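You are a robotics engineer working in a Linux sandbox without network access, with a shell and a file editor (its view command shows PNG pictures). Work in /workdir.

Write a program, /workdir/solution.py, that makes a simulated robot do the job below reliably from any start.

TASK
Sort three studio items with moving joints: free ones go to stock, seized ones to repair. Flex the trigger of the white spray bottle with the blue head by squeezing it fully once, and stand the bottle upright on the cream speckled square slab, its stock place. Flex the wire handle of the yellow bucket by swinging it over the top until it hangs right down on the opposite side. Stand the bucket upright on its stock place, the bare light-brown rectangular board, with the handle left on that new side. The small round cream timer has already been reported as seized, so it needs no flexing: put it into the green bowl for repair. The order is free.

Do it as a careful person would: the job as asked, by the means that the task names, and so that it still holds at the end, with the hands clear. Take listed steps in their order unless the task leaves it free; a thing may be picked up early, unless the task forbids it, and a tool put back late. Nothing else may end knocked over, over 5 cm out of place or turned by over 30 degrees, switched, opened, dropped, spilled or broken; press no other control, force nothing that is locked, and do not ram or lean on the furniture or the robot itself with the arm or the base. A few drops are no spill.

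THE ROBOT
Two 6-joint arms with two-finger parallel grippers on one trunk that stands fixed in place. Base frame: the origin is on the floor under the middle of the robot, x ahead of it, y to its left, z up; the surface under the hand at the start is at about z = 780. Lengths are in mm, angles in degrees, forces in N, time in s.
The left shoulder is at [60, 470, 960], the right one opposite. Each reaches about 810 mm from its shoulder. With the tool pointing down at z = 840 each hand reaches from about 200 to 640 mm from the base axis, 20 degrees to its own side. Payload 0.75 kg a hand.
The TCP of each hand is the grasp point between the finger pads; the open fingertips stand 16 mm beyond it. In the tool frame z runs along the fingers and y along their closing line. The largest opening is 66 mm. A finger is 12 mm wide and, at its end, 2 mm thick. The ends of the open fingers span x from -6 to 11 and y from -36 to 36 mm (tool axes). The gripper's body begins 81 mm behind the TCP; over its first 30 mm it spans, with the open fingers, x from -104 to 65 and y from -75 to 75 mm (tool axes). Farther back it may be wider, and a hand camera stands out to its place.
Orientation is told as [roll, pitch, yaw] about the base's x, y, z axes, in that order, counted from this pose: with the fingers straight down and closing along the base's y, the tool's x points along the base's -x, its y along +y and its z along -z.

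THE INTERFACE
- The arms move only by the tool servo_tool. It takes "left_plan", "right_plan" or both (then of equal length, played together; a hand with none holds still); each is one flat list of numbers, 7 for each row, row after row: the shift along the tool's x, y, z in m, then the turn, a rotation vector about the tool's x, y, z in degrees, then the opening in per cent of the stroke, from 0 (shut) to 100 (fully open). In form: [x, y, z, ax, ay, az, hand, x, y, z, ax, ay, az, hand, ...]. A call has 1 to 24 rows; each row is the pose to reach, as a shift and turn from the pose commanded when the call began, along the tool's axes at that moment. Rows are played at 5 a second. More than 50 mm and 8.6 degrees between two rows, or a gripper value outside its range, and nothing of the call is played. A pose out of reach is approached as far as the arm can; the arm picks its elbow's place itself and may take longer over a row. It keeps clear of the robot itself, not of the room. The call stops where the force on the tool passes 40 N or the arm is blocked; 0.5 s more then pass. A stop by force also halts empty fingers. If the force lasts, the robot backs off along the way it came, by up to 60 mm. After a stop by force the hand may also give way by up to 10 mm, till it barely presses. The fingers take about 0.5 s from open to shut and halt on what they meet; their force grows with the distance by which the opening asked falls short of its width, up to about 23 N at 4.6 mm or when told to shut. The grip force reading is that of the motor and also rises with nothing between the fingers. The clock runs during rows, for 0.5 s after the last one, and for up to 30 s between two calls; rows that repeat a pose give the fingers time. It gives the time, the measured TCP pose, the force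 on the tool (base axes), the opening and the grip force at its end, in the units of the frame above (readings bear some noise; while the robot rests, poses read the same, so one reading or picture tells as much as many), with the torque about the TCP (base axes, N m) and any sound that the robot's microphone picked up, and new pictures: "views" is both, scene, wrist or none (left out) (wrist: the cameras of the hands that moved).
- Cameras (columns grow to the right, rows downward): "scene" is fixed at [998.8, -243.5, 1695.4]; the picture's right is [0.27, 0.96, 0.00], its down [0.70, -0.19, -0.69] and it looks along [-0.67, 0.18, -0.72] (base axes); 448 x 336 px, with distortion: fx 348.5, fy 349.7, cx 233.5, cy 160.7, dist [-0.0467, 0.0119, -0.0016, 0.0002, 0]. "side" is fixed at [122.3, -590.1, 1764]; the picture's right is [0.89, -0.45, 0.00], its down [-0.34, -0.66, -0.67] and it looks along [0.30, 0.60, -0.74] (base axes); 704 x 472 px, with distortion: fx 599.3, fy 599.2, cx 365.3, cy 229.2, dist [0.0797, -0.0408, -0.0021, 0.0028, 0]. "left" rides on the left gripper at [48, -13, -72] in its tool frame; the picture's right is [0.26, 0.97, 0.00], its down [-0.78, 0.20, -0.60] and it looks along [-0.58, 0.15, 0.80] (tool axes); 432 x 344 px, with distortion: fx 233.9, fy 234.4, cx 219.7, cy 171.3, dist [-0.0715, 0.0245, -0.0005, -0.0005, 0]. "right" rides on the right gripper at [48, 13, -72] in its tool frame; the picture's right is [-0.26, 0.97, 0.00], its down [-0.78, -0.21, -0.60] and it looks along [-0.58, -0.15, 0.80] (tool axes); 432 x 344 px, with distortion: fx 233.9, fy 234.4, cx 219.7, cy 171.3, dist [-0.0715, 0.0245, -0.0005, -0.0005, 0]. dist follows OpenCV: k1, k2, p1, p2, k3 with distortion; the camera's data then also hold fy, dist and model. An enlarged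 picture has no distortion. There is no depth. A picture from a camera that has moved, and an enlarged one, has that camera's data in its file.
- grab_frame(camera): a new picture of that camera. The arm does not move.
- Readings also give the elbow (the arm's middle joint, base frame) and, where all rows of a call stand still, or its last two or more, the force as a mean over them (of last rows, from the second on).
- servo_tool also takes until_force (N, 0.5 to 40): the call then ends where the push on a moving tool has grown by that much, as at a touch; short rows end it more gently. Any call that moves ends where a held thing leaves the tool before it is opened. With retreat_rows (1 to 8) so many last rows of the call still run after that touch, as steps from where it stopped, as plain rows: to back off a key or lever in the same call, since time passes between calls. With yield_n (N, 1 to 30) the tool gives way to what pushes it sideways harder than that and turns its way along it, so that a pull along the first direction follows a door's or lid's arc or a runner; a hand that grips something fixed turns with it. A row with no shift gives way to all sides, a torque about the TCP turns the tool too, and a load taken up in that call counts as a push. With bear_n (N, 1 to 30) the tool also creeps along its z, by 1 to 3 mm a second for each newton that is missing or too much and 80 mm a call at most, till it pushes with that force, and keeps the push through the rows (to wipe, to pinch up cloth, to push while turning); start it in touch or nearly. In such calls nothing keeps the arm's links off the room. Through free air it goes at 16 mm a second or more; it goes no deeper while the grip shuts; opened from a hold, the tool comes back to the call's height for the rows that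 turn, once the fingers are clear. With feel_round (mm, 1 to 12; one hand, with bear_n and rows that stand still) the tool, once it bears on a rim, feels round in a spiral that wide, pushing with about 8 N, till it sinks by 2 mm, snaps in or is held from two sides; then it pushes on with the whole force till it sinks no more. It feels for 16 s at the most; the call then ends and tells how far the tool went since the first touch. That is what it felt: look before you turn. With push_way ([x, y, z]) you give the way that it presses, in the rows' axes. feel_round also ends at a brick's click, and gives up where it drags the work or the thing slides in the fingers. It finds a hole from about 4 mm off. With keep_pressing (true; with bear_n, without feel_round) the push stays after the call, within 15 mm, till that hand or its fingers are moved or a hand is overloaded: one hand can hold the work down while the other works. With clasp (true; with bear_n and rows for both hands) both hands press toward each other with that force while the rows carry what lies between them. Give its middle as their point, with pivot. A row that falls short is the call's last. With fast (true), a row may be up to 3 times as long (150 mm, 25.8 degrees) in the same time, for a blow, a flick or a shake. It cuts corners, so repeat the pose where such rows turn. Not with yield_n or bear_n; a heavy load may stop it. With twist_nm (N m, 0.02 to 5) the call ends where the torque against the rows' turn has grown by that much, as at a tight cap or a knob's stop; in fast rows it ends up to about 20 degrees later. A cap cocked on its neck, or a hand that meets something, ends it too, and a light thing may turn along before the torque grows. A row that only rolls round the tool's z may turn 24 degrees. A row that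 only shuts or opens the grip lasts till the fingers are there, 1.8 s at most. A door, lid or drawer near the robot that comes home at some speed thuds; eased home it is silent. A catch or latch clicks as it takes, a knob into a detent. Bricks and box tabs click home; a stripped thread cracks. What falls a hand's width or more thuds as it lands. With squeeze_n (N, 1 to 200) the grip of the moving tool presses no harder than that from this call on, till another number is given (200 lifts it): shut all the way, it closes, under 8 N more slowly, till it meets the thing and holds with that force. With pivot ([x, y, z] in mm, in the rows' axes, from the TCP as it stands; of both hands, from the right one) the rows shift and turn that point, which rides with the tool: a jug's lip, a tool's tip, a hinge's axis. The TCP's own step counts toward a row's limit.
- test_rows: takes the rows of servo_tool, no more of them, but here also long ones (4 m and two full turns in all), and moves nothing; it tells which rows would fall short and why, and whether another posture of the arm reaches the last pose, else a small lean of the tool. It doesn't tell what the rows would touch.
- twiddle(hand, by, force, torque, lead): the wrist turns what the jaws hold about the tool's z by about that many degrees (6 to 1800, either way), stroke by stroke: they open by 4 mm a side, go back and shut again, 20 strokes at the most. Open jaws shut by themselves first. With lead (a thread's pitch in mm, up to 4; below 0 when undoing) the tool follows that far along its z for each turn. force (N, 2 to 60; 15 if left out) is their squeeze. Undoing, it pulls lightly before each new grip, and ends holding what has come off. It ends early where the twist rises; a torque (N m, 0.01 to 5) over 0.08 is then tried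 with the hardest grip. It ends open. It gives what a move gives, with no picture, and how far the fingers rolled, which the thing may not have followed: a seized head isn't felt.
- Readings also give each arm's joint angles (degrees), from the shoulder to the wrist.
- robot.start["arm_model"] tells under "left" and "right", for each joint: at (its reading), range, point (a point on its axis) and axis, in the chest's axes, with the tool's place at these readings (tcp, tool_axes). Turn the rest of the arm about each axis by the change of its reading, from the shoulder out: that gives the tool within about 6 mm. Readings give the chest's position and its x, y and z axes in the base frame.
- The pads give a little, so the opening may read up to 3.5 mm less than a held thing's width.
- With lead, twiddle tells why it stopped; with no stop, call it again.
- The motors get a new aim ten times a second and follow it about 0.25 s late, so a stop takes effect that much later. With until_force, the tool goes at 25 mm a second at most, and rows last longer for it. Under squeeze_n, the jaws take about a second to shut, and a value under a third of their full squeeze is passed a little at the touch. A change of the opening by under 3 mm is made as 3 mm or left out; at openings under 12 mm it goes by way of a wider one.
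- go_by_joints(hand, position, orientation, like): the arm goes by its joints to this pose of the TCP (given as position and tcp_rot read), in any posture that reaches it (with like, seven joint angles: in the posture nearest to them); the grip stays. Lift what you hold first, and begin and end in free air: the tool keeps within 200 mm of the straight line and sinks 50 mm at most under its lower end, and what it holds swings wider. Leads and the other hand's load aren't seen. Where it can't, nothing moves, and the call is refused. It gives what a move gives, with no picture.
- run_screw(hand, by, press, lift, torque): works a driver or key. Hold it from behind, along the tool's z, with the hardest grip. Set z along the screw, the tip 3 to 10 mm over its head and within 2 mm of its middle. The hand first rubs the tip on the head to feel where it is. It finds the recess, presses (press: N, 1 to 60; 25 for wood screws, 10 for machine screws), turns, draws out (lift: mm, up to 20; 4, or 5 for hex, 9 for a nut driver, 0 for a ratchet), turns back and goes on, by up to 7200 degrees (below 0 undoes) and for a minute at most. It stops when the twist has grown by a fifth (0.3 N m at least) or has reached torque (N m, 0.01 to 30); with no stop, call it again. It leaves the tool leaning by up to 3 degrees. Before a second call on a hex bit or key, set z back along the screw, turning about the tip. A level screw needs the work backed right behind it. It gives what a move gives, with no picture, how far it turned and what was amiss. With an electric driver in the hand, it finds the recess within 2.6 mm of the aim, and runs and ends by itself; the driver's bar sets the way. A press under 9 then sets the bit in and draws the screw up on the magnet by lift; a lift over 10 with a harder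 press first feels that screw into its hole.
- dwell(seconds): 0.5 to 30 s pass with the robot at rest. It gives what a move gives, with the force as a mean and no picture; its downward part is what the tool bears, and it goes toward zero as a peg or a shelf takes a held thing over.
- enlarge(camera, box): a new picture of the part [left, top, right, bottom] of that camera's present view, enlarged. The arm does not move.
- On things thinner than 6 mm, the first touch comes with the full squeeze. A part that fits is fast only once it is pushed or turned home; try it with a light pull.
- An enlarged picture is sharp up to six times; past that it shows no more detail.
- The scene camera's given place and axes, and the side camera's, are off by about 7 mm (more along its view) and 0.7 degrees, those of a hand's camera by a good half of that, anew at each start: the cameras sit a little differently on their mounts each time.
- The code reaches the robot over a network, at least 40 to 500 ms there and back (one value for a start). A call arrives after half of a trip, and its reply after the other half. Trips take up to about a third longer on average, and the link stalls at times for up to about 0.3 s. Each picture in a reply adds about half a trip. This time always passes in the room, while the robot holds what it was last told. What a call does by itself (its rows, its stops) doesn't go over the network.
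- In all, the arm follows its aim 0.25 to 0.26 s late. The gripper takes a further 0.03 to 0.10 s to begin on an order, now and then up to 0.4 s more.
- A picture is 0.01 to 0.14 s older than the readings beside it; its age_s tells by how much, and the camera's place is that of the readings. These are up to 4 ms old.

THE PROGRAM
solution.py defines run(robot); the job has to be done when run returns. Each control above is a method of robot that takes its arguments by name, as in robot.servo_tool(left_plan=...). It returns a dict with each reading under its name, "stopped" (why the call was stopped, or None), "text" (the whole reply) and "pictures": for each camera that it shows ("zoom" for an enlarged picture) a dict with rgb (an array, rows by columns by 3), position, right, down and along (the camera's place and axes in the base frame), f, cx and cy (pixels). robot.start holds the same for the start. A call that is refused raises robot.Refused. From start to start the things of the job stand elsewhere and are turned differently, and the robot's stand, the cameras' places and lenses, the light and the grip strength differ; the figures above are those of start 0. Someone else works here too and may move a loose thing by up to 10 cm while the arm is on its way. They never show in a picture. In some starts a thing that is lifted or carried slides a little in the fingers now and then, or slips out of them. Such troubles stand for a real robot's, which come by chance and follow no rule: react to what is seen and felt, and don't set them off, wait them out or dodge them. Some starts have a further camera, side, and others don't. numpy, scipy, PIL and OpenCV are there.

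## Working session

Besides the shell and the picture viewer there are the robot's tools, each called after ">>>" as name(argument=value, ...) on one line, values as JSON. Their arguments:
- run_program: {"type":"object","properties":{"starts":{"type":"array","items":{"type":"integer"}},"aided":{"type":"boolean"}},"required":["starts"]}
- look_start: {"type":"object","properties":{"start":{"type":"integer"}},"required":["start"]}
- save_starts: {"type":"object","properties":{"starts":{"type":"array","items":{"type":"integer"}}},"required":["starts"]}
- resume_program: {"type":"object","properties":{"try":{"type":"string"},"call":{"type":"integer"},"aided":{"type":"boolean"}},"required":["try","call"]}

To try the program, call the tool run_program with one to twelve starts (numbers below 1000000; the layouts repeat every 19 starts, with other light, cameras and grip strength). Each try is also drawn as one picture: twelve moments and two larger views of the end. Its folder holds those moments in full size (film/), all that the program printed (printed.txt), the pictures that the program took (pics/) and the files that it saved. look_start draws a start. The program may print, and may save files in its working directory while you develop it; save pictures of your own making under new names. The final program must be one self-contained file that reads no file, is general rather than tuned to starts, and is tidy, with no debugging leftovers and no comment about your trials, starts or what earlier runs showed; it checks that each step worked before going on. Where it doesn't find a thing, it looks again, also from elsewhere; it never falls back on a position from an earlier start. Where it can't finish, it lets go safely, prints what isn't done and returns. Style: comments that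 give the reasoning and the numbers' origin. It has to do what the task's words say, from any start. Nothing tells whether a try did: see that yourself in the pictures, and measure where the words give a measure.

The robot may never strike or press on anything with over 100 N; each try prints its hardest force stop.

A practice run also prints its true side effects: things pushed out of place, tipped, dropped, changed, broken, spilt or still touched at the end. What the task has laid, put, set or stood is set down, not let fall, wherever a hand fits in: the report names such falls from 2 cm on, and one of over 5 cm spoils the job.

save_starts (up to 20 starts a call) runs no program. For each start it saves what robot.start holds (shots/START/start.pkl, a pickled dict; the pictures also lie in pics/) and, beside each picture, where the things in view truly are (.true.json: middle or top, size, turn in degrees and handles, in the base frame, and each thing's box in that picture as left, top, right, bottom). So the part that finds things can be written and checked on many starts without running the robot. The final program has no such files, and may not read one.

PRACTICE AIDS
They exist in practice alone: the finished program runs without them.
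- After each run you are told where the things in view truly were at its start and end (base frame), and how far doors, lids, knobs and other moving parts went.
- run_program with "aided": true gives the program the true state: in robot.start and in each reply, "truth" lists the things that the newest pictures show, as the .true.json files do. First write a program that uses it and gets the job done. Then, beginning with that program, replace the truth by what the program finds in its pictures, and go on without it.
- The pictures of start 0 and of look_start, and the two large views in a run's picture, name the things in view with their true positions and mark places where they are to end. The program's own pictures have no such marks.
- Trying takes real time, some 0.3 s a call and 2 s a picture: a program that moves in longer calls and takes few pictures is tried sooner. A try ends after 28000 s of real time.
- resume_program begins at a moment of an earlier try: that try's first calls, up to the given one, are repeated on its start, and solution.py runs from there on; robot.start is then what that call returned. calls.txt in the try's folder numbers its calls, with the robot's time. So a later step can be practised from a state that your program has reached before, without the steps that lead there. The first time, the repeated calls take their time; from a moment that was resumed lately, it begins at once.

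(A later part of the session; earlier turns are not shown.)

```bash
cd /workdir; cat dev/parts/00_head.py dev/parts/10_geom.py dev/parts/20_shapes.py dev/parts/30_vision.py
```

```text
"""Sorts three studio items: the seized timer goes into the bowl, the spray bottle is squeezed
once and stood on the slab, and the bucket is stood on the board with its handle swung over.

The fixed cameras tell roughly where things are. The hands truly lie up to 25 mm and 6 degrees
from their readings, so every grip is guided by the hand's own camera, look by look. Each step
is checked by the fingers' gap or by a picture; if it fails, the hand puts back what it holds,
clears away, and the job is taken up again from what the cameras then show.
"""

import itertools

import cv2
import numpy as np
from scipy.linalg import block_diag
from scipy.spatial.transform import Rotation

# ----------------------------------------------------------------------------------------
# Geometry and kinematics (mm, degrees, base frame)
# ----------------------------------------------------------------------------------------

UP = np.array([0.0, 0.0, 1.0])
TOOL_DOWN = np.diag([-1.0, 1.0, -1.0])  # tool axes at roll = pitch = yaw = 0
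TABLE_Z = 780.0

# From robot.start["arm_model"]: link lengths, the upper arm's built-in slant and the ranges
# of the six joints that move. The left arm's yaw and roll joints count the other way round.
SHOULDER = {"left": np.array([60.0, 470.0, 960.0]), "right": np.array([60.0, -470.0, 960.0])}
SENSE = {"left": -1.0, "right": 1.0}
UPPER_ARM, FOREARM, WRIST_TO_TCP, SLANT = 305.9, 300.0, 199.8, 11.25
JOINT_MIN = np.array([-175.0, -104.0, 2.0, -175.0, -105.0, -175.0])
JOINT_MAX = np.array([175.0, 70.0, 178.0, 175.0, 126.0, 175.0])


def vec(*values):
    return np.array(values, float)


def norm(v):
    return float(np.linalg.norm(v))


def wrap(angle):
    return (angle + 180.0) % 360.0 - 180.0


def heading(v):
    return float(np.degrees(np.arctan2(v[1], v[0])))


def rot_y(angle):
    c, s = np.cos(np.radians(angle)), np.sin(np.radians(angle))
    return np.array([[c, 0, s], [0, 1, 0], [-s, 0, c]])


def rot_z(angle):
    c, s = np.cos(np.radians(angle)), np.sin(np.radians(angle))
    return np.array([[c, -s, 0], [s, c, 0], [0, 0, 1]])


def turn(rotvec):
    return cv2.Rodrigues(np.radians(np.asarray(rotvec, float)))[0]


def rotvec_of(rot):
    return Rotation.from_matrix(rot).as_rotvec(degrees=True)


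def aim(azimuth, dip, roll=0.0):
    """Tool axes with the fingers pointing along `azimuth`, `dip` below the level. With no
    roll the fingers close sideways and the hand camera is underneath."""
    return rot_z(azimuth) @ rot_y(dip - 90.0) @ TOOL_DOWN @ rot_z(roll)


def forward(hand, q):
    """TCP, tool axes, elbow and wrist for six joint angles."""
    s = SENSE[hand]
    yaw = rot_z(s * q[0])
    elbow = SHOULDER[hand] + (yaw @ rot_y(q[1] + SLANT))[:, 2] * UPPER_ARM
    fore = yaw @ rot_y(q[1] + q[2])
    wrist = elbow + fore[:, 2] * FOREARM
    rot = fore @ rot_z(s * q[3]) @ rot_y(q[4]) @ rot_z(s * q[5])
    return wrist + rot[:, 2] * WRIST_TO_TCP, rot, elbow, wrist


def inverse(hand, pos, rot, spare=0.0):
    """The elbow-up joint angles (two wrist postures at most) that reach a pose, with
    `spare` degrees left to every joint's stop and to the straight elbow."""
    s = SENSE[hand]
    w = pos - rot[:, 2] * WRIST_TO_TCP - SHOULDER[hand]
    cos_bend = (w @ w - UPPER_ARM**2 - FOREARM**2) / (2 * UPPER_ARM * FOREARM)
    if abs(cos_bend) >= np.cos(np.radians(3 * spare)):
        return []
    bend = np.arccos(cos_bend)
    lean = np.arctan2(np.hypot(w[0], w[1]), w[2]) - np.arctan2(
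        FOREARM * np.sin(bend), UPPER_ARM + FOREARM * cos_bend)
    lean, bend = np.degrees([lean, bend])
    m = (rot_z(heading(w)) @ rot_y(lean + bend)).T @ rot
    found = []
    for k in (1.0, -1.0):
        roll, pitch, spin = np.degrees([np.arctan2(k * m[1, 2], k * m[0, 2]),
                                        k * np.arccos(np.clip(m[2, 2], -1, 1)),
                                        np.arctan2(k * m[2, 1], -k * m[2, 0])])
        q = vec(s * heading(w), lean - SLANT, bend + SLANT, s * roll, pitch, s * spin)
        if np.all(q >= JOINT_MIN + spare) and np.all(q <= JOINT_MAX - spare):
            found.append(q)
    return found


# ----------------------------------------------------------------------------------------
# Shapes of the things, measured by fitting outlines to enlarged pictures. Each has its
# origin under its middle; the bottle's nozzle and the handle's swing are along its x.
# ----------------------------------------------------------------------------------------


def lathe(*profile, sides=48):
    """Corners of a turned body, from (radius, height) pairs."""
    a = np.arange(sides) * 2 * np.pi / sides
    return np.concatenate([np.stack([r * np.cos(a), r * np.sin(a), 0 * a + z], 1)
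                           for r, z in profile])


def block(low, high, bevel):
    """Corners of a box with rounded edges."""
    ways = np.array([d for d in itertools.product((-1.0, 0.0, 1.0), repeat=3) if any(d)])
    ways /= np.linalg.norm(ways, axis=1)[:, None]
    corners = np.array(list(itertools.product(*zip(vec(*low) + bevel, vec(*high) - bevel))))
    return (corners[:, None] + bevel * ways).reshape(-1, 3)


def rod(start, end, radius):
    """Corners of a round rod that lies in the x-z plane."""
    d = vec(*end) - vec(*start)
    body = lathe((radius, 0), (radius, norm(d)), sides=16)
    return body @ rot_y(np.degrees(np.arctan2(d[0], d[2]))).T + start


def sheet(half_x, half_y, z):
    return np.array([(i * half_x, j * half_y, z) for i in (-1, 1) for j in (-1, 1)], float)


class Shape:
    """Convex parts, each with the name of its colour ("plain": any edge will do).
    grain: the step in mm at which it is searched for. period: the turn after which it looks
    the same (0 for round things). core: points that show the first part's colour."""

    def __init__(self, parts, grain, period=0, core=()):
        self.parts, self.grain, self.period = parts, grain, period
        self.core = np.array(core, float)


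TIMER_RADIUS, TIMER_HEIGHT = 31.0, 59.5
TIMER = Shape([("cream", lathe((31, 46), (31, 51.7), (29.5, 54.7), (26, TIMER_HEIGHT))),
               ("plain", lathe((28, 0), (31, 3), (31, 48)))],
              grain=5, core=lathe((0, 59), (18, 59), sides=6))

BOWL_RADIUS, BOWL_HEIGHT, BOWL_FLOOR = 65.0, 50.5, 7.0
BOWL = Shape([("green", lathe((30, 0), (50, 14), (58.8, 28), (64.6, BOWL_HEIGHT)))],
             grain=8, core=lathe((20, 45), (45, 45), sides=6))

SLAB_TOP, BOARD_TOP = 10.0, 7.0
SLAB = Shape([("cream", sheet(90, 90, SLAB_TOP))], grain=8, period=90,
             core=lathe((30, SLAB_TOP), (70, SLAB_TOP), sides=8))
BOARD = Shape([("brown", sheet(120, 140, BOARD_TOP))], grain=8, period=180,
              core=lathe((30, BOARD_TOP), (65, BOARD_TOP), (100, BOARD_TOP), sides=12))

TRIGGER_PIVOT, TRIGGER_STROKE = vec(38, 0, 186), 22.0
HEAD = [("blue", block((-27.4, -10.3, 183), (50.0, 10.3, 204), 3)),
        ("blue", block((-15.6, -9.6, 167.7), (11.7, 9.6, 187), 2)),
        ("blue", lathe((15.7, 153.5), (15.7, 167.7), sides=24))]
FLASK = [("plain", block((46, -7.8, 186.7), (59.8, 7.8, 202.3), 1.5)),
         ("plain", lathe((13.9, 130.5), (13.9, 155), sides=24)),
         ("plain", lathe((30, 0), (34, 5), (34, 94), (31, 102), (14.9, 130.5), sides=32))]
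TRIGGER = [rod((37.7, 0, 186), (39.9, 0, 160.8), 4.85), rod((39.9, 0, 160.8), (49.9, 0, 138.5), 4.85)]
BOTTLE = Shape(HEAD + FLASK + [("plain", part) for part in TRIGGER], grain=4, period=360,
               core=[(x, 0, 194) for x in (-18, 0, 20, 40)])
# In the fingers it is seen from just below the neck, so its parts cover one another upward.
HELD_BOTTLE = Shape([("white", FLASK[2][1]), ("white", lathe((13.9, 130.5), (13.9, 153.5), sides=24)),
                     *HEAD[::-1], ("plain", TRIGGER[1])], grain=4, core=[(0, 0, 125), (0, 0, 140)])

BUCKET_RADIUS, BUCKET_HEIGHT = 138.6, 265.0
HINGE_HEIGHT, HANDLE_RADIUS, HANDLE_STOP = 245.0, 146.3, 93.0
PAIL = [("yellow", lathe((100.5, 0), (103.8, 4), (133.1, 255), sides=96)),
        ("yellow", lathe((BUCKET_RADIUS, 248), (BUCKET_RADIUS, 263), (137, BUCKET_HEIGHT), sides=96))]
BUCKET = Shape(PAIL, grain=14, core=lathe((40, 250), (100, 250), sides=8))
BARREL = lathe(*[(r, s * y) for r, y in ((4.6, 44.7), (8.9, 40.7), (10.3, 15)) for s in (-1, 1)],
               sides=20)[:, [0, 2, 1]]
ROLLER = Shape([("white", BARREL)], grain=3, period=180, core=[(0, y, 0) for y in (-30, 0, 30)])


def roller_at(swing):
    """Middle of the handle's white roller; swing is 0 straight up and positive toward +x."""
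    return vec(0, 0, HINGE_HEIGHT) + rot_y(swing)[:, 2] * HANDLE_RADIUS


def bucket_with_handle(swing):
    return Shape([("white", BARREL + roller_at(swing))] + PAIL, grain=5, period=360,
                 core=ROLLER.core + roller_at(swing))


def finger_shape(gap):
    """Both fingers, in the tool frame, as far back as the hand camera sees them."""
    tip = list(itertools.product((-0.6, 8.9), (0.0, 2.85), (16.0,)))
    root = list(itertools.product((-24.2, 22.7), (6.4, 29.8), (-50.0,)))
    return Shape([("dark", (np.array(tip + root) + vec(0, gap / 2, 0)) * vec(1, side, 1))
                  for side in (-1, 1)], grain=1.5, core=[(4, s * (gap / 2 + 3), 5) for s in (-1, 1)])


# ----------------------------------------------------------------------------------------
# Vision: outlines of the shapes are laid over a picture and moved until they lie on edges
# ----------------------------------------------------------------------------------------


def ramp(x, low, high):
    return np.clip((x - low) / (high - low), 0.0, 1.0)


def sample(image, uv, outside=0.0):
    """The image at pixel places of any array shape."""
    flat = np.asarray(uv, np.float32).reshape(-1, 2)
    count = len(flat)
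    flat = np.resize(flat, (count // 1024 + 1, 1024, 2))  # remap wants a 2-D map
    got = cv2.remap(image, flat, None, cv2.INTER_LINEAR, borderValue=(outside,) * 4)
    return got.reshape((-1,) + image.shape[2:])[:count].reshape(uv.shape[:-1] + image.shape[2:])


class View:
    """A picture without distortion, its camera, and how much each pixel is of each colour.
    Colours are logarithms of brightness, red/green and yellow/blue, counted from `tint`, the
    table's colour in that camera: this takes out exposure and colour cast."""

    def __init__(self, pic, tint=None):
        self.f = vec(pic["f"], pic.get("fy", pic["f"]))
        self.c = vec(pic["cx"], pic["cy"])
        self.pos = vec(*pic["position"])
        axes = np.stack([pic["right"], pic["down"], pic["along"]], 1)
        self.rot = Rotation.from_matrix(axes).as_matrix()
        rgb = np.asarray(pic["rgb"], np.float32)
        self.size = vec(rgb.shape[1], rgb.shape[0])
        if "dist" in pic:
            k = np.array([[self.f[0], 0, self.c[0]], [0, self.f[1], self.c[1]], [0, 0, 1]])
            rgb = cv2.undistort(rgb, k, vec(*pic["dist"]))
        self.rgb = cv2.GaussianBlur(rgb, (0, 0), 0.8)
        r, g, b = np.moveaxis(self.rgb, 2, 0)
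        # Hue counts for more than brightness in an edge: shadows change brightness only.
        self.shade = np.dstack([(r + g + b) / 3, 3 * (r - g), r + g - 2 * b])
        r, g, b = np.log(r + 4), np.log(g + 4), np.log(b + 4)
        self.logs = np.dstack([(r + g + b) / 3, r - g, (r + g) / 2 - b])
        self.tint = self.table_colour() if tint is None else tint
        self.maps = {}
        self.covered = np.zeros(rgb.shape[:2], np.float32)
        self.on_hand = False

    def table_colour(self):
        """The brighter half of what lies in the work area is mostly bare table."""
        grid = np.mgrid[280:700:10, -800:800:10, TABLE_Z:TABLE_Z + 1].reshape(3, -1).T
        seen = sample(self.logs, self.project(grid))
        seen = seen[seen[:, 0] > 4.0]
        return np.median(seen[seen[:, 0] >= np.median(seen[:, 0])], axis=0)

    def colour(self, name):
        """About 1 on things of that colour and 0 elsewhere; the numbers are the things'
        measured colours, with room for shade and gloss."""
        if name not in self.maps:
            light, red, yellow = np.moveaxis(self.logs - self.tint, 2, 0)

            def near(red0, yellow0, red_room, yellow_room):
                off = np.hypot((red - red0) / red_room, (yellow - yellow0) / yellow_room)
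                return ramp(off, 1.5, 0.75)

            def pale():
                return near(0, 0, 0.12, 0.17) * ramp(light, -1.0, -0.7)

            self.maps[name] = {
                "dark": lambda: ramp(light, -0.8, -1.05) * near(-0.06, -0.12, 0.17, 0.22),
                "yellow": lambda: ramp(yellow, 0.35, 0.7) * near(0.17, yellow, 0.25, 1),
                "green": lambda: ramp(red, -0.1, -0.2) * ramp(yellow - 0.7 * red, -0.04, 0.04),
                "blue": lambda: near(-0.3, -0.5, 0.11, 0.22) * ramp(light, -0.25, -0.55),
                "white": lambda: near(-0.06, -0.08, 0.2, 0.3) * ramp(light, -1.4, -1.0),
                # Shade deepens the table's own hue (yellow = 1.6 red); cream lies off that line.
                # In bright light it is the first to be overexposed, and has no hue then.
                "cream": lambda: np.where(self.rgb[..., 1] > 251, 1,
                                          pale() * np.clip((yellow - 1.6 * red) / 0.035, -1, 2)),
                "brown": lambda: pale() * np.clip(48 * red - 9 * yellow + 0.9 * light, -1, 4),
            }[name]().astype(np.float32)
        return self.maps[name]

    def contrast(self, name, inside, outside):
        """How well the colours at pairs of pixels suit the edge of a thing of that colour."""
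        colour = sample(self.colour(name), inside)
        if name != "white":
            return colour - sample(self.colour(name), outside)
        # Wall and table are as pale as the roller, so any edge counts that runs the right way,
        # unless it is a finger's own. Directions are compared as doubled complex angles.
        if "edges" not in self.maps:
            dx, dy = (cv2.Sobel(self.shade, cv2.CV_32F, *axis, scale=1 / 8) for axis in ((1, 0), (0, 1)))
            double = np.sum((dx + 1j * dy) ** 2, 2)
            mean = cv2.GaussianBlur(np.dstack([double.real, double.imag, abs(double)]), (0, 0), 1.5)
            self.maps["edges"] = np.float32(mean[..., :2] / (mean[..., 2:] + 2.0))
        across = (outside - inside) @ (1, 1j)
        edge = sample(self.maps["edges"], (inside + outside) / 2) @ (1, 1j)
        finger = abs(sample(self.covered, outside) - sample(self.covered, inside))
        return colour * np.maximum(np.real(edge * across.conj() / across) * (1 - 0.6 * finger),
                                   sample(self.colour("yellow"), outside))

    def pixels(self, local):
        """Pixel places of points given in the camera's frame."""
        return self.c + self.f * local[..., :2] / np.maximum(local[..., 2:], 5.0)

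    def project(self, points):
        return self.pixels((points - self.pos) @ self.rot)

    def cover(self, shape, rot, shift):
        """Marks what the fingers, or a thing in them, hide from a hand camera."""
        self.on_hand = True
        for _, corners in shape.parts:
            hull = cv2.convexHull(np.int32(self.pixels(corners @ rot.T + shift) + 0.5))
            cv2.fillConvexPoly(self.covered, hull, 1.0)
            cv2.polylines(self.covered, [hull], True, 1.0, 3)
        # The head's shaded underside is as dark as the robot; only their places tell them apart.
        self.maps["blue"] = np.maximum(self.colour("blue"), 0.7 * self.colour("dark")) * (1 - self.covered)

    def hidden(self, uv, name):
        """1 where a thing of this colour can't be judged: the picture ends, or the robot is in
        the way, or, for the flat board, the bucket."""
        masks = [self.covered] if self.on_hand and name != "white" else []
        if name not in ("dark", "white") and not (masks and name == "blue"):
            masks.append(self.colour("dark"))
        if name == "brown":
            masks.append(self.colour("yellow"))
        outside = np.any((uv < 1) | (uv > self.size - 2), axis=-1)
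        return np.max([outside] + [sample(mask, uv) for mask in masks], axis=0)


def outline(view, shape, rot, shift, count):
    """About `count` points on the shape's outline, for rot and shift from the shape's frame
    to the camera's: the points (shape's frame), their outward normals in the picture, and
    their colours. A part is covered by those listed before it and those of its own colour."""
    hulls = []
    for _, corners in shape.parts:
        uv = view.pixels(corners @ rot.T + shift)
        order = cv2.convexHull(uv.astype(np.float32), returnPoints=False)[:, 0]
        side = np.roll(uv[order], -1, 0) - uv[order]
        normal = side[:, ::-1] * (1, -1) / (np.linalg.norm(side, axis=1, keepdims=True) + 1e-9)
        near = np.clip(uv[order], -0.15 * view.size, 1.15 * view.size)  # what is far out gets few points
        length = np.linalg.norm(np.roll(near, -1, 0) - near, axis=1) + 1e-6
        hulls.append((corners[order], uv[order], normal, length))
    spacing = [np.sqrt(h[3].sum()) for h in hulls]
    points, normals, names = [], [], []
    for i, (corners, _, normal, length) in enumerate(hulls):
        name = shape.parts[i][0]
        n = int(count * spacing[i] / sum(spacing)) + 4
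        ends = np.cumsum(length)
        at = (np.arange(n) + 0.5) * ends[-1] / n
        j = np.searchsorted(ends, at)
        left = ((ends[j] - at) / length[j])[:, None]
        found = corners[j] * left + corners[(j + 1) % len(corners)] * (1 - left)
        local = found @ rot.T + shift
        uv, keep = view.pixels(local), local[:, 2] > 20
        for k, (_, start, outward, _) in enumerate(hulls):
            if k < i or (k > i and shape.parts[k][0] == name):
                keep &= (uv @ outward.T - np.sum(start * outward, 1)).max(1) > 0.5
        points.append(found[keep])
        normals.append(normal[j][keep])
        names += [name] * int(keep.sum())
    return np.concatenate(points), np.concatenate(normals), np.array(names, str)


def sweep(view, shape, rot, shift, moves, grain):
    """For each of `moves` (camera's frame), how well colour changes across the outline."""
    name = shape.parts[0][0]
    core = view.pixels(shape.core @ rot.T + shift + moves[:, None])
    filled = ramp(sample(view.colour(name), core), 0.1, 0.6).sum(1)
    filled /= np.sum(1 - view.hidden(core, name), 1) + 0.5
    score = np.zeros(len(moves))
    worth = np.flatnonzero(filled > 0.3)
    if not len(worth):
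        return score
    points, normals, names = outline(view, shape, rot, shift, 50 * len(shape.parts) ** 0.5)
    local = points @ rot.T + shift + moves[worth, None]
    uv = view.pixels(local)
    across = normals * np.maximum(1.2, 0.9 * grain * view.f[0] / local[..., 2:])
    total, count = 0.0, 0
    for name in set(names) - {"plain"}:
        inside, outside = (uv[:, names == name] + k * across[:, names == name] for k in (-1, 1))
        step = np.clip(view.contrast(name, inside, outside), -0.3, 1)
        hidden = view.hidden(inside, name)
        total = total + np.sum(step * (1 - hidden) + 0.2 * hidden, 1)
        count += inside.shape[1]
    score[worth] = total / max(count, 1) * np.minimum(filled[worth] / 0.75, 1)
    return score


def edges_near(view, uv, normals, names, reach, margin):
    """Along each normal: the places of edges (pixels from the outline) and how likely each
    is the one sought, by its sharpness and by the colours `margin` pixels to either side."""
    at = np.arange(-reach, reach + 0.1, 0.5)
    line = uv[:, None] + at[None, :, None] * normals[:, None]
    along = normals[:, None, ::-1] * (1, -1)
    shade = sum(sample(view.shade, line + k * along) for k in (-1.2, 0, 1.2)) / 3
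    slope = np.linalg.norm(shade[:, 2:] - shade[:, :-2], axis=-1)
    before, peak, after = slope[:, :-2], slope[:, 1:-1], slope[:, 2:]
    is_peak = (peak >= before) & (peak > after)
    place = at[2:-2] + is_peak * 0.25 * (before - after) / np.minimum(before + after - 2 * peak, -1e-6)
    weight = is_peak * peak**2 / (peak**2 + 9.0)
    for name in set(names):
        rows = names == name
        inside, outside = (line[rows, 2:-2] + k * margin * normals[rows, None] for k in (-1, 1))
        if name == "plain":
            weight[rows] *= 0.5 * peak[rows] / (peak[rows] + 4.0)
        else:
            weight[rows] *= np.clip(view.contrast(name, inside, outside), 0, 1)
        # An edge against something that may be in front could be that thing's own edge.
        weight[rows] *= (1 - view.hidden(inside, name)) * (1 - 0.7 * view.hidden(outside, name))
    return place, weight


def fit(view, shape, placed, start, mean, cov, grain):
    """Gauss-Newton fit of the outline to edges, from coarse to fine. placed(x) gives rot and
    shift into the camera's frame; mean and cov are what is known of x beforehand.
    Returns x, its covariance, and the share of the visible coloured outline that fits."""
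    x, prior = np.array(start, float), np.linalg.inv(cov)
    rot, shift = placed(x)
    pixel = view.f[0] / max((shape.core.mean(0) @ rot.T + shift)[2], 40.0)  # per mm
    fine = max(0.8, 0.12 * shape.grain * pixel)
    margin = max(2.0, 0.3 * shape.grain * pixel)
    for blur in np.r_[np.geomspace(max(0.8 * grain * pixel, 2 * fine), fine, 7), fine, fine]:
        rot, shift = placed(x)
        points, normals, names = outline(view, shape, rot, shift, 150 * len(shape.parts) ** 0.5)
        if len(points) < 10:
            return x, cov, 0.0
        uv = view.pixels(points @ rot.T + shift)
        place, weight = edges_near(view, uv, normals, names, 3 * blur + 1.5, margin)
        weight = weight * np.exp(-place**2 / (2 * blur**2))
        found = weight.sum(1)
        offset = (weight * place).sum(1) / (found + 1e-9)
        # Neighbouring points err together, so about four of them count as one measurement.
        trust = found / (found + 0.2) / (4 * blur**2)
        jac = np.empty((len(points), len(x)))
        for i, dx in enumerate(0.05 * np.eye(len(x))):
            rot, shift = placed(x + dx)
            jac[:, i] = np.sum((view.pixels(points @ rot.T + shift) - uv) * normals, 1) / 0.05
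        info = jac.T @ (trust[:, None] * jac) + prior
        x = x + np.linalg.solve(info, 1.3 * jac.T @ (trust * offset) + 1.3 * prior @ (mean - x))
    coloured = names != "plain"
    clear = 1 - view.hidden(uv - margin * normals, shape.parts[0][0])[coloured]
    good = np.minimum(found / 0.35, 1)[coloured]
    # The fewer points are in sight, the less they prove.
    return x, np.linalg.inv(info), float(good.sum() / (0.75 * clear.sum() + 0.25 * len(clear) + 1))


def standing(view):
    """placed() for x = (x, y, z, yaw) of a thing that stands upright."""
    return lambda x: (view.rot.T @ rot_z(x[3]), view.rot.T @ (x[:3] - view.pos))


def search(view, shape, middle, half, keep=3):
    """The best places (score, [x, y, z, yaw]) for a shape within `half` (x, y) of `middle`.
    An outline is drawn once for each turn and each tile of up to 200 mm, and slid about."""
    grain = shape.grain
    turns = np.arange(0, shape.period, 10 if shape.period == 360 else 7.5) if shape.period else [0]
    counts = np.ceil(vec(*half) / 100)
    dx, dy = half / counts
    tile = np.mgrid[-dx:dx:grain, -dy:dy:grain, 0:1].reshape(3, -1).T
    found = []
    for i, j in itertools.product(*(np.arange(1 - n, n, 2) for n in counts)):
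        centre = middle[:3] + (i * dx, j * dy, 0)
        for yaw in turns:
            score = sweep(view, shape, *standing(view)(vec(*centre, yaw)), tile @ view.rot, grain)
            best = int(np.argmax(score))
            found.append((score[best], vec(*(centre + tile[best]), yaw)))
    chosen = []
    for score, pose in sorted(found, key=lambda item: -item[0]):
        if len(chosen) < keep and all(norm(pose[:2] - p[:2]) > 40 for _, p in chosen):
            chosen.append((score, pose))
    return chosen
```

```bash
cd /workdir; cat dev/parts/40_track.py dev/parts/50_arm.py dev/parts/60_survey.py
```

```text
class Eye:
    """A hand camera. Its place on the gripper is a few millimetres off the one it reports,
    so it is measured once against the fingertips."""

    def __init__(self, pic, pos, rot, gap):
        view = View(pic)
        self.tint = view.tint
        self.told = (rot.T @ (view.pos - pos), rot.T @ view.rot)
        fingers = finger_shape(gap)

        def placed(x):
            mount = turn(x[3:]) @ self.told[1]
            return mount.T, -mount.T @ (self.told[0] + x[:3])

        moves = np.mgrid[-10:11, -10:11, -8:9:2].reshape(3, -1).T.astype(float)
        score = sweep(view, fingers, *placed(np.zeros(6)), -moves @ self.told[1], 1.5)
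        x, _, self.support = fit(view, fingers, placed, np.r_[moves[np.argmax(score)], 0, 0, 0],
                                 np.zeros(6), np.diag([3, 3, 3, 0.3, 0.3, 0.3]) ** 2, 1.5)
        self.pos, self.rot = self.told[0] + x[:3], turn(x[3:]) @ self.told[1]

    def view(self, pic, gap, held=None):
        """The picture with the camera's true place on the tool, and the tool's read pose."""
        view = View(pic, self.tint)
        rot = view.rot @ self.told[1].T
        view.tcp = view.pos - rot @ self.told[0]
        view.pos, view.rot = view.tcp + rot @ self.pos, rot @ self.rot
        view.cover(finger_shape(gap), self.rot.T, -self.rot.T @ self.pos)
        if held:
            shape, axes, origin = held
            view.cover(shape, self.rot.T @ axes, self.rot.T @ (origin - self.pos))
        return view


class Track:
    """Where a standing thing is as one hand has to reckon it. The hand truly lies up to
    25 mm and 6 degrees from its readings, but that error changes slowly. So the state is
    the thing's place in the frame of the readings (x, y, z, yaw) and the turn that takes
    the read tool axes to the true ones; each picture refines both."""

    def __init__(self, shape, pose):
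        self.shape = shape
        self.x = np.r_[pose, 0.0, 0.0, 0.0]
        self.cov = np.diag([20, 20, 12, 2.5, 2.5, 2.5, 2.5]) ** 2
        self.last = None

    @property
    def pos(self):
        return self.x[:3]

    @property
    def yaw(self):
        return self.x[3]

    def to_hand(self, point, rot, pose=None):
        """The pose to read for the tool to be truly at `point` of the thing, with axes `rot`
        in the thing's frame; with `pose`, for the thing standing there instead."""
        pose = self.x if pose is None else pose
        frame = rot_z(pose[3])
        return pose[:3] + frame @ point, turn(-self.x[4:]) @ frame @ rot

    @staticmethod
    def seen_by(view):
        def placed(x):
            true = turn(x[4:])
            rot = true @ view.rot
            return rot.T @ rot_z(x[3]), rot.T @ (x[:3] - view.tcp - true @ (view.pos - view.tcp))
        return placed

    def drift(self, view):
        """The error of the readings drifts with the way the hand has gone since the last look."""
        if self.last is not None:
            way = norm(view.tcp - self.last.tcp) + 3 * norm(rotvec_of(view.rot @ self.last.rot.T))
            self.cov = self.cov + np.diag([0.7 + 0.04 * way] * 3 + [0.2] + [0.3 + 0.006 * way] * 3) ** 2
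        self.last = view

    def update(self, view, reach):
        """Looks for the thing within `reach` mm of where it was. Returns whether it is seen."""
        placed, first = self.seen_by(view), self.last is None
        self.drift(view)
        grain = max(0.6 * self.shape.grain, reach / 20)
        side = np.arange(-reach, reach + 1, grain)
        moves = np.array(np.meshgrid(side, side, side[abs(side) <= 30])).reshape(3, -1).T
        score = sweep(view, self.shape, *placed(self.x), moves @ turn(self.x[4:]) @ view.rot, grain)
        score -= 0.0007 * np.linalg.norm(moves * (1, 1, 3), axis=1)
        # A picture tells distance worst, so the best match of each 25 mm of distance is fitted.
        ray = self.pos + rot_z(self.yaw) @ self.shape.core.mean(0) - view.pos
        layers, fits = np.round(moves @ ray / norm(ray) / 25), []
        best = [moves[np.argmax(np.where(layers == layer, score, -1))]
                for layer in np.unique(layers[score >= min(score.max(), 0.5 * score.max())])]
        for move in [np.zeros(3), *best]:
            # Farther off than drift explains, the thing has been moved, and maybe turned.
            far = norm(move) * (norm(move) > 10)
            cov = self.cov + np.diag([far, far, min(far, 5), 0 if first else 0.2 * far, 0, 0, 0]) ** 2
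            fits.append(fit(view, self.shape, placed, self.x + np.r_[move, 0, 0, 0, 0], self.x, cov, grain))
        x, cov, self.support = max(fits, key=lambda found: found[2] - 0.001 * norm(found[0] - self.x))
        if self.support > 0.35:
            self.x, self.cov = x, cov
        return self.support > 0.35


# ----------------------------------------------------------------------------------------
# The arms
# ----------------------------------------------------------------------------------------

STROKE = 66.0


class Trouble(Exception):
    """A step did not work out; the job is looked at afresh."""


# Points that stand for the open gripper (tool frame): fingertips, finger roots and body.
GRIPPER = np.array([(4, y, 16) for y in (-36, 36)]
                   + list(itertools.product((-24, 24), (-63, 63), (-50,)))
                   + list(itertools.product((-104, -20, 65), (-75, 0, 75), (-81, -140))), float)
LINK_RADIUS = 45.0


def room_around(points, obstacles):
    """The least distance from points to upright cylinders (x, y, radius, top)."""
    x, y, radius, top = np.reshape(obstacles, (-1, 4)).T[:, :, None]
    beside = np.hypot(points[:, 0] - x, points[:, 1] - y) - radius
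    return float(np.maximum(beside, points[:, 2] - top).min(initial=1000.0))


def clearance(hand, path, obstacles):
    """The least distance of gripper and forearm from the obstacles and the table."""
    obstacles = [*obstacles, (0, 0, 1e4, TABLE_Z)]
    frames = [forward(hand, q) for q in path]
    gripper = np.concatenate([GRIPPER @ rot.T + pos for pos, rot, _, _ in frames])
    forearm = np.concatenate([np.linspace(elbow, wrist, 6) for _, _, elbow, wrist in frames])
    return min(room_around(gripper, obstacles), room_around(forearm, obstacles) - LINK_RADIUS)


def joint_path(hand, postures):
    """Steps of 30 mm and 7 degrees at most from each posture to the next."""
    path = []
    for a, b in zip(postures, postures[1:]):
        frames = [forward(hand, q) for q in np.linspace(a, b, 11)]
        way = sum(max(norm(f[0] - g[0]), 4.3 * norm(rotvec_of(f[1] @ g[1].T)))
                  for f, g in zip(frames, frames[1:]))
        path += list(np.linspace(a, b, int(max(way / 30, np.abs(b - a).max() / 7)) + 2)[1:])
    return path


def postures_for(hand, poses, spare, obstacles):
    """Joint angles for a run of poses, all with the wrist the same way round, or None if
    one is out of reach or within a centimetre of an obstacle."""
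    options = []
    for pose in poses:
        options.append(inverse(hand, *pose, spare))
        if not options[-1]:
            return None
    for first in sorted(options[0], key=lambda q: abs(q[3])):
        path = [first]
        for found in options[1:]:
            path += [q for q in found if np.abs(q - path[-1]).max() < 60][:1]
        if len(path) == len(poses) and clearance(hand, path, obstacles) > 10:
            return path
    return None


class Arm:
    """One arm. Its joints are soft: each rests short of its command by a sag and by its
    friction, on the side it last moved to. Moves are given as joint angles to be read, and
    are sent with that lag added."""

    def __init__(self, robot, hand):
        self.robot, self.hand = robot, hand
        self.read(robot.start)
        self.home = self.q
        self.side = np.zeros(6)
        self.opening = STROKE
        self.eye = Eye(robot.start["pictures"][hand], self.pos, self.rot, self.gap)

    def read(self, reply):
        self.q = np.delete(vec(*reply[self.hand + "_joint angles"]), 2)
        self.pos = vec(*reply[self.hand + "_position"])
        self.rot = Rotation.from_euler("xyz", reply[self.hand + "_tcp_rot"],
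                                       degrees=True).as_matrix() @ TOOL_DOWN
        self.gap = reply[self.hand + "_finger_gap"]
        self.grip = reply[self.hand + "_finger_force"]
        self.force = vec(*reply[self.hand + "_wrist_force"])

    def command(self, q, side):
        """The pose to command for the joints to come to rest at q. The shoulder's sag and
        friction grow with the hand's lever (fitted to free moves); the friction is taken a
        sixth too low, so that a joint never overshoots."""
        pos, _, _, wrist = forward(self.hand, q)
        lever = norm(((pos + wrist) / 2 - SHOULDER[self.hand])[:2]) / 1000
        sag = vec(0, 0.4 - 3.6 * lever, 0, 0, 0, 0)
        friction = vec(0.1, 1.85 * lever, 0.32, 0.1, 0.18, 0.12)
        return forward(self.hand, q + sag + side * friction)[:2]

    def joints_for(self, pos, rot, near=None):
        """At the end of the arm's reach the fingers may point outward by up to 8 degrees
        more than asked; each degree brings the wrist about 3 mm nearer."""
        near = self.q if near is None else near
        away = np.cross(rot[:, 2], pos - SHOULDER[self.hand])
        for tip in np.arange(0, 8.1, 0.5):
            found = inverse(self.hand, pos, turn(tip * away / norm(away)) @ rot, spare=2)
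            if found:
                return min(found, key=lambda q: np.abs(q - near).sum())
        raise Trouble(f"the {self.hand} hand can't reach {np.round(pos)}")

    def line(self, pos, rot, step=25.0):
        """Joint angles along a straight move, `step` mm (or a quarter as many degrees) apart."""
        spin = rotvec_of(rot @ self.rot.T)
        count = int(max(norm(pos - self.pos), 4 * norm(spin)) / step) + 1
        path = [self.q]
        for share in np.arange(1, count + 1) / count:
            path.append(self.joints_for(self.pos + share * (pos - self.pos),
                                        turn(share * spin) @ self.rot, path[-1]))
        return path[1:]

    def with_shoulder_at(self, angle, q):
        """Nearly the posture q, with the TCP kept in place by the other joints."""
        pos = forward(self.hand, q)[0]
        jac = np.array([forward(self.hand, q + 0.1 * step)[0] - pos for step in np.eye(6)]).T / 0.1
        others = jac * (1, 0, 1, 1, 1, 1)
        change = -others.T @ np.linalg.solve(others @ others.T + 0.3 * np.eye(3), jac[:, 1])
        change[1] = 1.0
        return q + change * (angle - q[1])

    def play(self, path, opening=None, **options):
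        """Runs through the joint angles in `path`. Returns why it was stopped, or None."""
        self.opening = self.opening if opening is None else opening
        poses, anchor = [self.command(self.q, self.side)], self.q
        for q in path:
            # Turning the shoulder back puts the tool 5 mm off: not worth it for a smaller step.
            if -0.45 < (q[1] - anchor[1]) * self.side[1] < 0:
                q = self.with_shoulder_at(anchor[1], q)
            moving = np.abs(q - anchor) > 0.07
            side = np.where(moving, np.sign(q - anchor), self.side)
            if side[1] != self.side[1]:  # take up the shoulder's play before the rest sets off
                poses.append(self.command(anchor, side))
            poses.append(self.command(q, side))
            self.side, anchor = side, np.where(moving, q, anchor)
        return self.send(poses, **options)

    def send(self, poses, **options):
        """Sends the command from the first of `poses` through the others, in rows that the
        robot accepts. The last row is repeated, to give the joints time."""
        steps = [poses[0]]
        for (a, rot_a), (b, rot_b) in zip(poses, poses[1:] + poses[-1:]):
            spin = rotvec_of(rot_b @ rot_a.T)
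            count = int(max(norm(b - a) / 45, norm(spin) / 8)) + 1
            steps += [(a + k / count * (b - a), turn(k / count * spin) @ rot_a)
                      for k in range(1, count + 1)]
        while len(steps) > 1:
            (origin, axes), rows = steps[0], []
            for pos, rot in steps[1:25]:
                rows += [*(pos - origin) @ axes / 1000, *rotvec_of(axes.T @ rot),
                         100 * self.opening / STROKE]
            reply = self.robot.servo_tool(**{self.hand + "_plan": [float(v) for v in rows]},
                                          views="none", **options)
            self.read(reply)
            if reply["stopped"]:
                self.side = vec(0, 1, 0, 0, 0, 0)  # the command is reset, and the shoulder sags
                return reply["stopped"]
            steps = steps[24:]
        return None

    def follow(self, path, opening=None, **options):
        stopped = self.play(path, opening, **options)
        if stopped and "force" in stopped and self.q[2] < 45:
            # With the elbow nearly straight its friction alone can read as 40 N, so once more.
            nearest = np.argmin(np.abs(path - self.q).sum(1))
            stopped = self.play(path[nearest:], opening, **options)
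        if stopped:
            raise Trouble(f"the {self.hand} arm was stopped: {stopped}")

    def ease(self):
        """After a touch the arm leans on its load, and would spring down when it lets go."""
        leaning, self.side = self.side, np.zeros(6)
        self.send([self.command(self.q, leaning), self.command(self.q, self.side)])

    def move(self, pos, rot, step=25.0, opening=None, within=None):
        """A straight move; with `within`, corrected till the reading is that near."""
        self.follow(self.line(pos, rot, step), opening)
        for _ in range(4 if within else 0):
            if norm(self.pos - pos) > within:
                self.follow(self.line(pos, rot, step))

    def fingers(self, opening, squeeze=200):
        self.follow([self.q] * 4, opening, squeeze_n=squeeze)

    def look(self, held=None):
        """`held`: shape, axes and origin (tool frame) of a thing that blocks the view."""
        pic = self.robot.grab_frame(camera=self.hand)["pictures"][self.hand]
        return self.eye.view(pic, self.gap, held)

    def travel(self, goal, obstacles, opening=None):
        """Goes by the joints to the posture `goal`: directly if that keeps clear, else by way
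        of the start's raised shoulder and elbow, where the hand passes over everything."""
        for _ in range(4):  # in passing the straight wrist, the arm may turn it the other way round
            raised = [np.r_[q[0], self.home[1:3], q[3:]] for q in (self.q, goal)]
            paths = [joint_path(self.hand, [self.q, *via, goal])
                     for via in ([], raised[:1], raised[1:], raised)]
            enough = min(50, clearance(self.hand, [self.q, goal], obstacles) - 5)
            self.follow(max(paths, key=lambda p: min(enough, clearance(self.hand, p, obstacles))), opening)
            if np.abs(self.q - goal).max() < 20:
                return
        raise Trouble(f"the {self.hand} arm took another posture")


# ----------------------------------------------------------------------------------------
# Where the things are
# ----------------------------------------------------------------------------------------

THINGS = {"timer": TIMER, "bowl": BOWL, "bottle": BOTTLE, "slab": SLAB, "bucket": BUCKET, "board": BOARD}
# Radius and height of an upright cylinder round each thing that an arm could strike.
BULK = {"timer": (TIMER_RADIUS, TIMER_HEIGHT), "bowl": (BOWL_RADIUS, BOWL_FLOOR + TIMER_HEIGHT),
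        "bottle": (60.0, 204.0), "bucket": (HANDLE_RADIUS + 5, BUCKET_HEIGHT)}
WORK_MIDDLE, WORK_HALF = vec(450, 0, TABLE_Z), (300, 600)  # the table within the arms' reach
# Quality of a sighting: true ones mostly score over SURE, chance fits under LIKELY.
SURE, LIKELY, FAINT = 0.7, 0.55, 0.4


class Survey:
    """Finds things with the fixed cameras, and with the hands' where those fail. A camera
    places everything up to 35 mm off, but all alike; so each camera's sightings are kept
    apart, and the way from a thing to its goal is taken within one camera."""

    def __init__(self, robot, arms):
        self.robot, self.arms = robot, arms
        pictures = robot.start["pictures"]
        self.tints = {camera: View(pic).tint for camera, pic in pictures.items()}
        self.fixed = [camera for camera in pictures if camera not in arms]
        self.seen = {}
        self.raised = None  # the bucket's turn, while its handle may be standing up

    def place(self, name):
        """[x, y, z, yaw]: the mean of the sightings, with the turn of the best."""
        poses = list(self.seen[name].values())
        return np.r_[np.mean(poses, axis=0)[:3], poses[0][3]]

    def way(self, name, goal):
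        """The level shift that takes one thing onto another."""
        ways = [self.seen[goal][c] - pose for c, pose in self.seen[name].items() if c in self.seen[goal]]
        return np.mean(ways or [self.place(goal) - self.place(name)], axis=0)[:3] * (1, 1, 0)

    def obstacles(self, but=None):
        found = [(*self.place(name)[:2], radius, TABLE_Z + height)
                 for name, (radius, height) in BULK.items() if name in self.seen and name != but]
        if self.raised is not None and but != "bucket":
            for y in (-110, -55, 0, 55, 110):
                x, y, z = rot_z(self.raised) @ (0, y, np.sqrt(160**2 - y**2)) + self.place("bucket")[:3]
                found.append((x, y, 30, z + HINGE_HEIGHT))
        return found

    def look(self, camera):
        return View(self.robot.grab_frame(camera=camera)["pictures"][camera], self.tints[camera])

    def close_up(self, camera, view, shape, pose):
        rot, shift = standing(view)(pose)
        uv = view.pixels(np.concatenate([corners for _, corners in shape.parts]) @ rot.T + shift)
        middle = (uv.min(0) + uv.max(0)) / 2
        half = np.maximum(0.65 * np.ptp(uv, axis=0).max(), view.size / 14)
        box = np.r_[np.clip(middle - half, 0, view.size - 20), np.clip(middle + half, 20, view.size)]
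        reply = self.robot.enlarge(camera=camera, box=[int(v) for v in box])
        return View(reply["pictures"]["zoom"], self.tints[camera])

    def close_ups(self, shape, name, height=0.0):
        """For each fixed camera that has seen a thing: an enlarged picture of a shape `height`
        over its place, and that pose."""
        for camera, pose in list(self.seen[name].items()):
            if camera in self.fixed:
                pose = pose + (0, 0, height, 0)
                yield self.close_up(camera, self.look(camera), shape, pose), pose

    def check(self, camera, view, shape, pose, half):
        """(quality, pose) of the best match near a pose, in an enlarged picture."""
        zoom, z = self.close_up(camera, view, shape, pose), pose[2]
        score, pose = search(zoom, shape, pose, (half, half))[0]
        for _ in range(2):  # the second round starts nearer, and so finds the finer edges
            pose, _, support = fit(zoom, shape, standing(zoom), pose, np.r_[pose[:2], z, pose[3]],
                                   np.diag([20, 20, 1, 15]) ** 2, shape.grain)
        return (score + support) / 2, pose

    def sight(self, camera, shape, middle, half):
        """(quality, pose) of the best match in one camera."""
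        view, found = self.look(camera), [(0.0, None)]
        for score, pose in search(view, shape, middle, half):
            if score > 0.1 and found[-1][0] < SURE:
                found.append(self.check(camera, view, shape, pose, 30))
        return max(found, key=lambda item: item[0])

    def hanging(self, shape, goal, height):
        """The level offset of a hanging thing's foot from a goal, and its lean (a rotation
        vector), or None if no fixed camera shows it well."""
        found = []
        for zoom, pose in self.close_ups(shape, goal, height):
            x = np.r_[search(zoom, shape, pose, (60, 60))[0][1][:3], 0, 0]

            def placed(x):
                return zoom.rot.T @ turn([*x[3:], 0]), zoom.rot.T @ (x[:3] - zoom.pos)

            for _ in range(2):
                x, _, support = fit(zoom, shape, placed, x, np.r_[pose[:3], 0, 0],
                                    np.diag([40, 40, 20, 4, 4]) ** 2, shape.grain)
            if support > LIKELY:
                found.append((np.r_[x[:2] - pose[:2], 0], np.r_[x[3:], 0]))
        return np.mean(found, axis=0) if found else None

    def note(self, name, sightings, least):
        """Keeps the best sighting, if it is good enough, and those that agree with it."""
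        ranked = sorted(sightings.items(), key=lambda item: -item[1][0])
        quality, best = ranked[0][1]
        if quality < least:
            return False
        self.seen[name] = {camera: pose for camera, (score, pose) in ranked
                           if score >= FAINT and norm(pose[:2] - best[:2]) < 70}
        return True

    def refresh(self, name, middle=None, least=LIKELY):
        """Looks again near a place (where the thing was, if none is given); no arm moves."""
        middle = self.place(name) if middle is None else middle
        return self.note(name, {c: self.sight(c, THINGS[name], middle, (130, 130)) for c in self.fixed}, least)

    def confirm(self, name):
        """Makes sure of a goal that may be partly hidden by now; such a one is measured badly,
        so its old place stands unless another fits clearly better. Returns whether it does."""
        if name not in self.seen:
            self.find(name)
            return False
        best = 0.0
        for camera, pose in self.seen[name].items():
            if camera in self.fixed and best < LIKELY:
                quality, now = self.check(camera, self.look(camera), THINGS[name], pose, 8)
                best = max(best, quality if norm(now[:2] - pose[:2]) < 20 else 0.0)
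        return best >= LIKELY or not self.refresh(name, least=max(LIKELY, best + 0.15))

    def find(self, name, rise=0.0):
        """Looks everywhere for a thing whose foot is `rise` over the table."""
        where = (THINGS[name], WORK_MIDDLE + rise * UP, WORK_HALF)
        sightings = {camera: self.sight(camera, *where) for camera in self.fixed}
        if self.note(name, sightings, LIKELY):
            return self.place(name)
        for inward, arm in itertools.product((45, 15), self.arms.values()):
            # The start's posture, turned inward and with the camera tipped farther down.
            arm.travel(arm.home + (inward, 0, 0, 0, 10, 0), self.obstacles())
            sightings[arm.hand, inward] = self.sight(arm.hand, *where)
            sightings.update({camera: self.sight(camera, *where) for camera in self.fixed})
            arm.travel(arm.home, self.obstacles())
            if self.note(name, sightings, LIKELY):
                return self.place(name)
        if not self.note(name, sightings, FAINT):
            raise Trouble(f"the {name} is not to be seen")
        return self.place(name)
```

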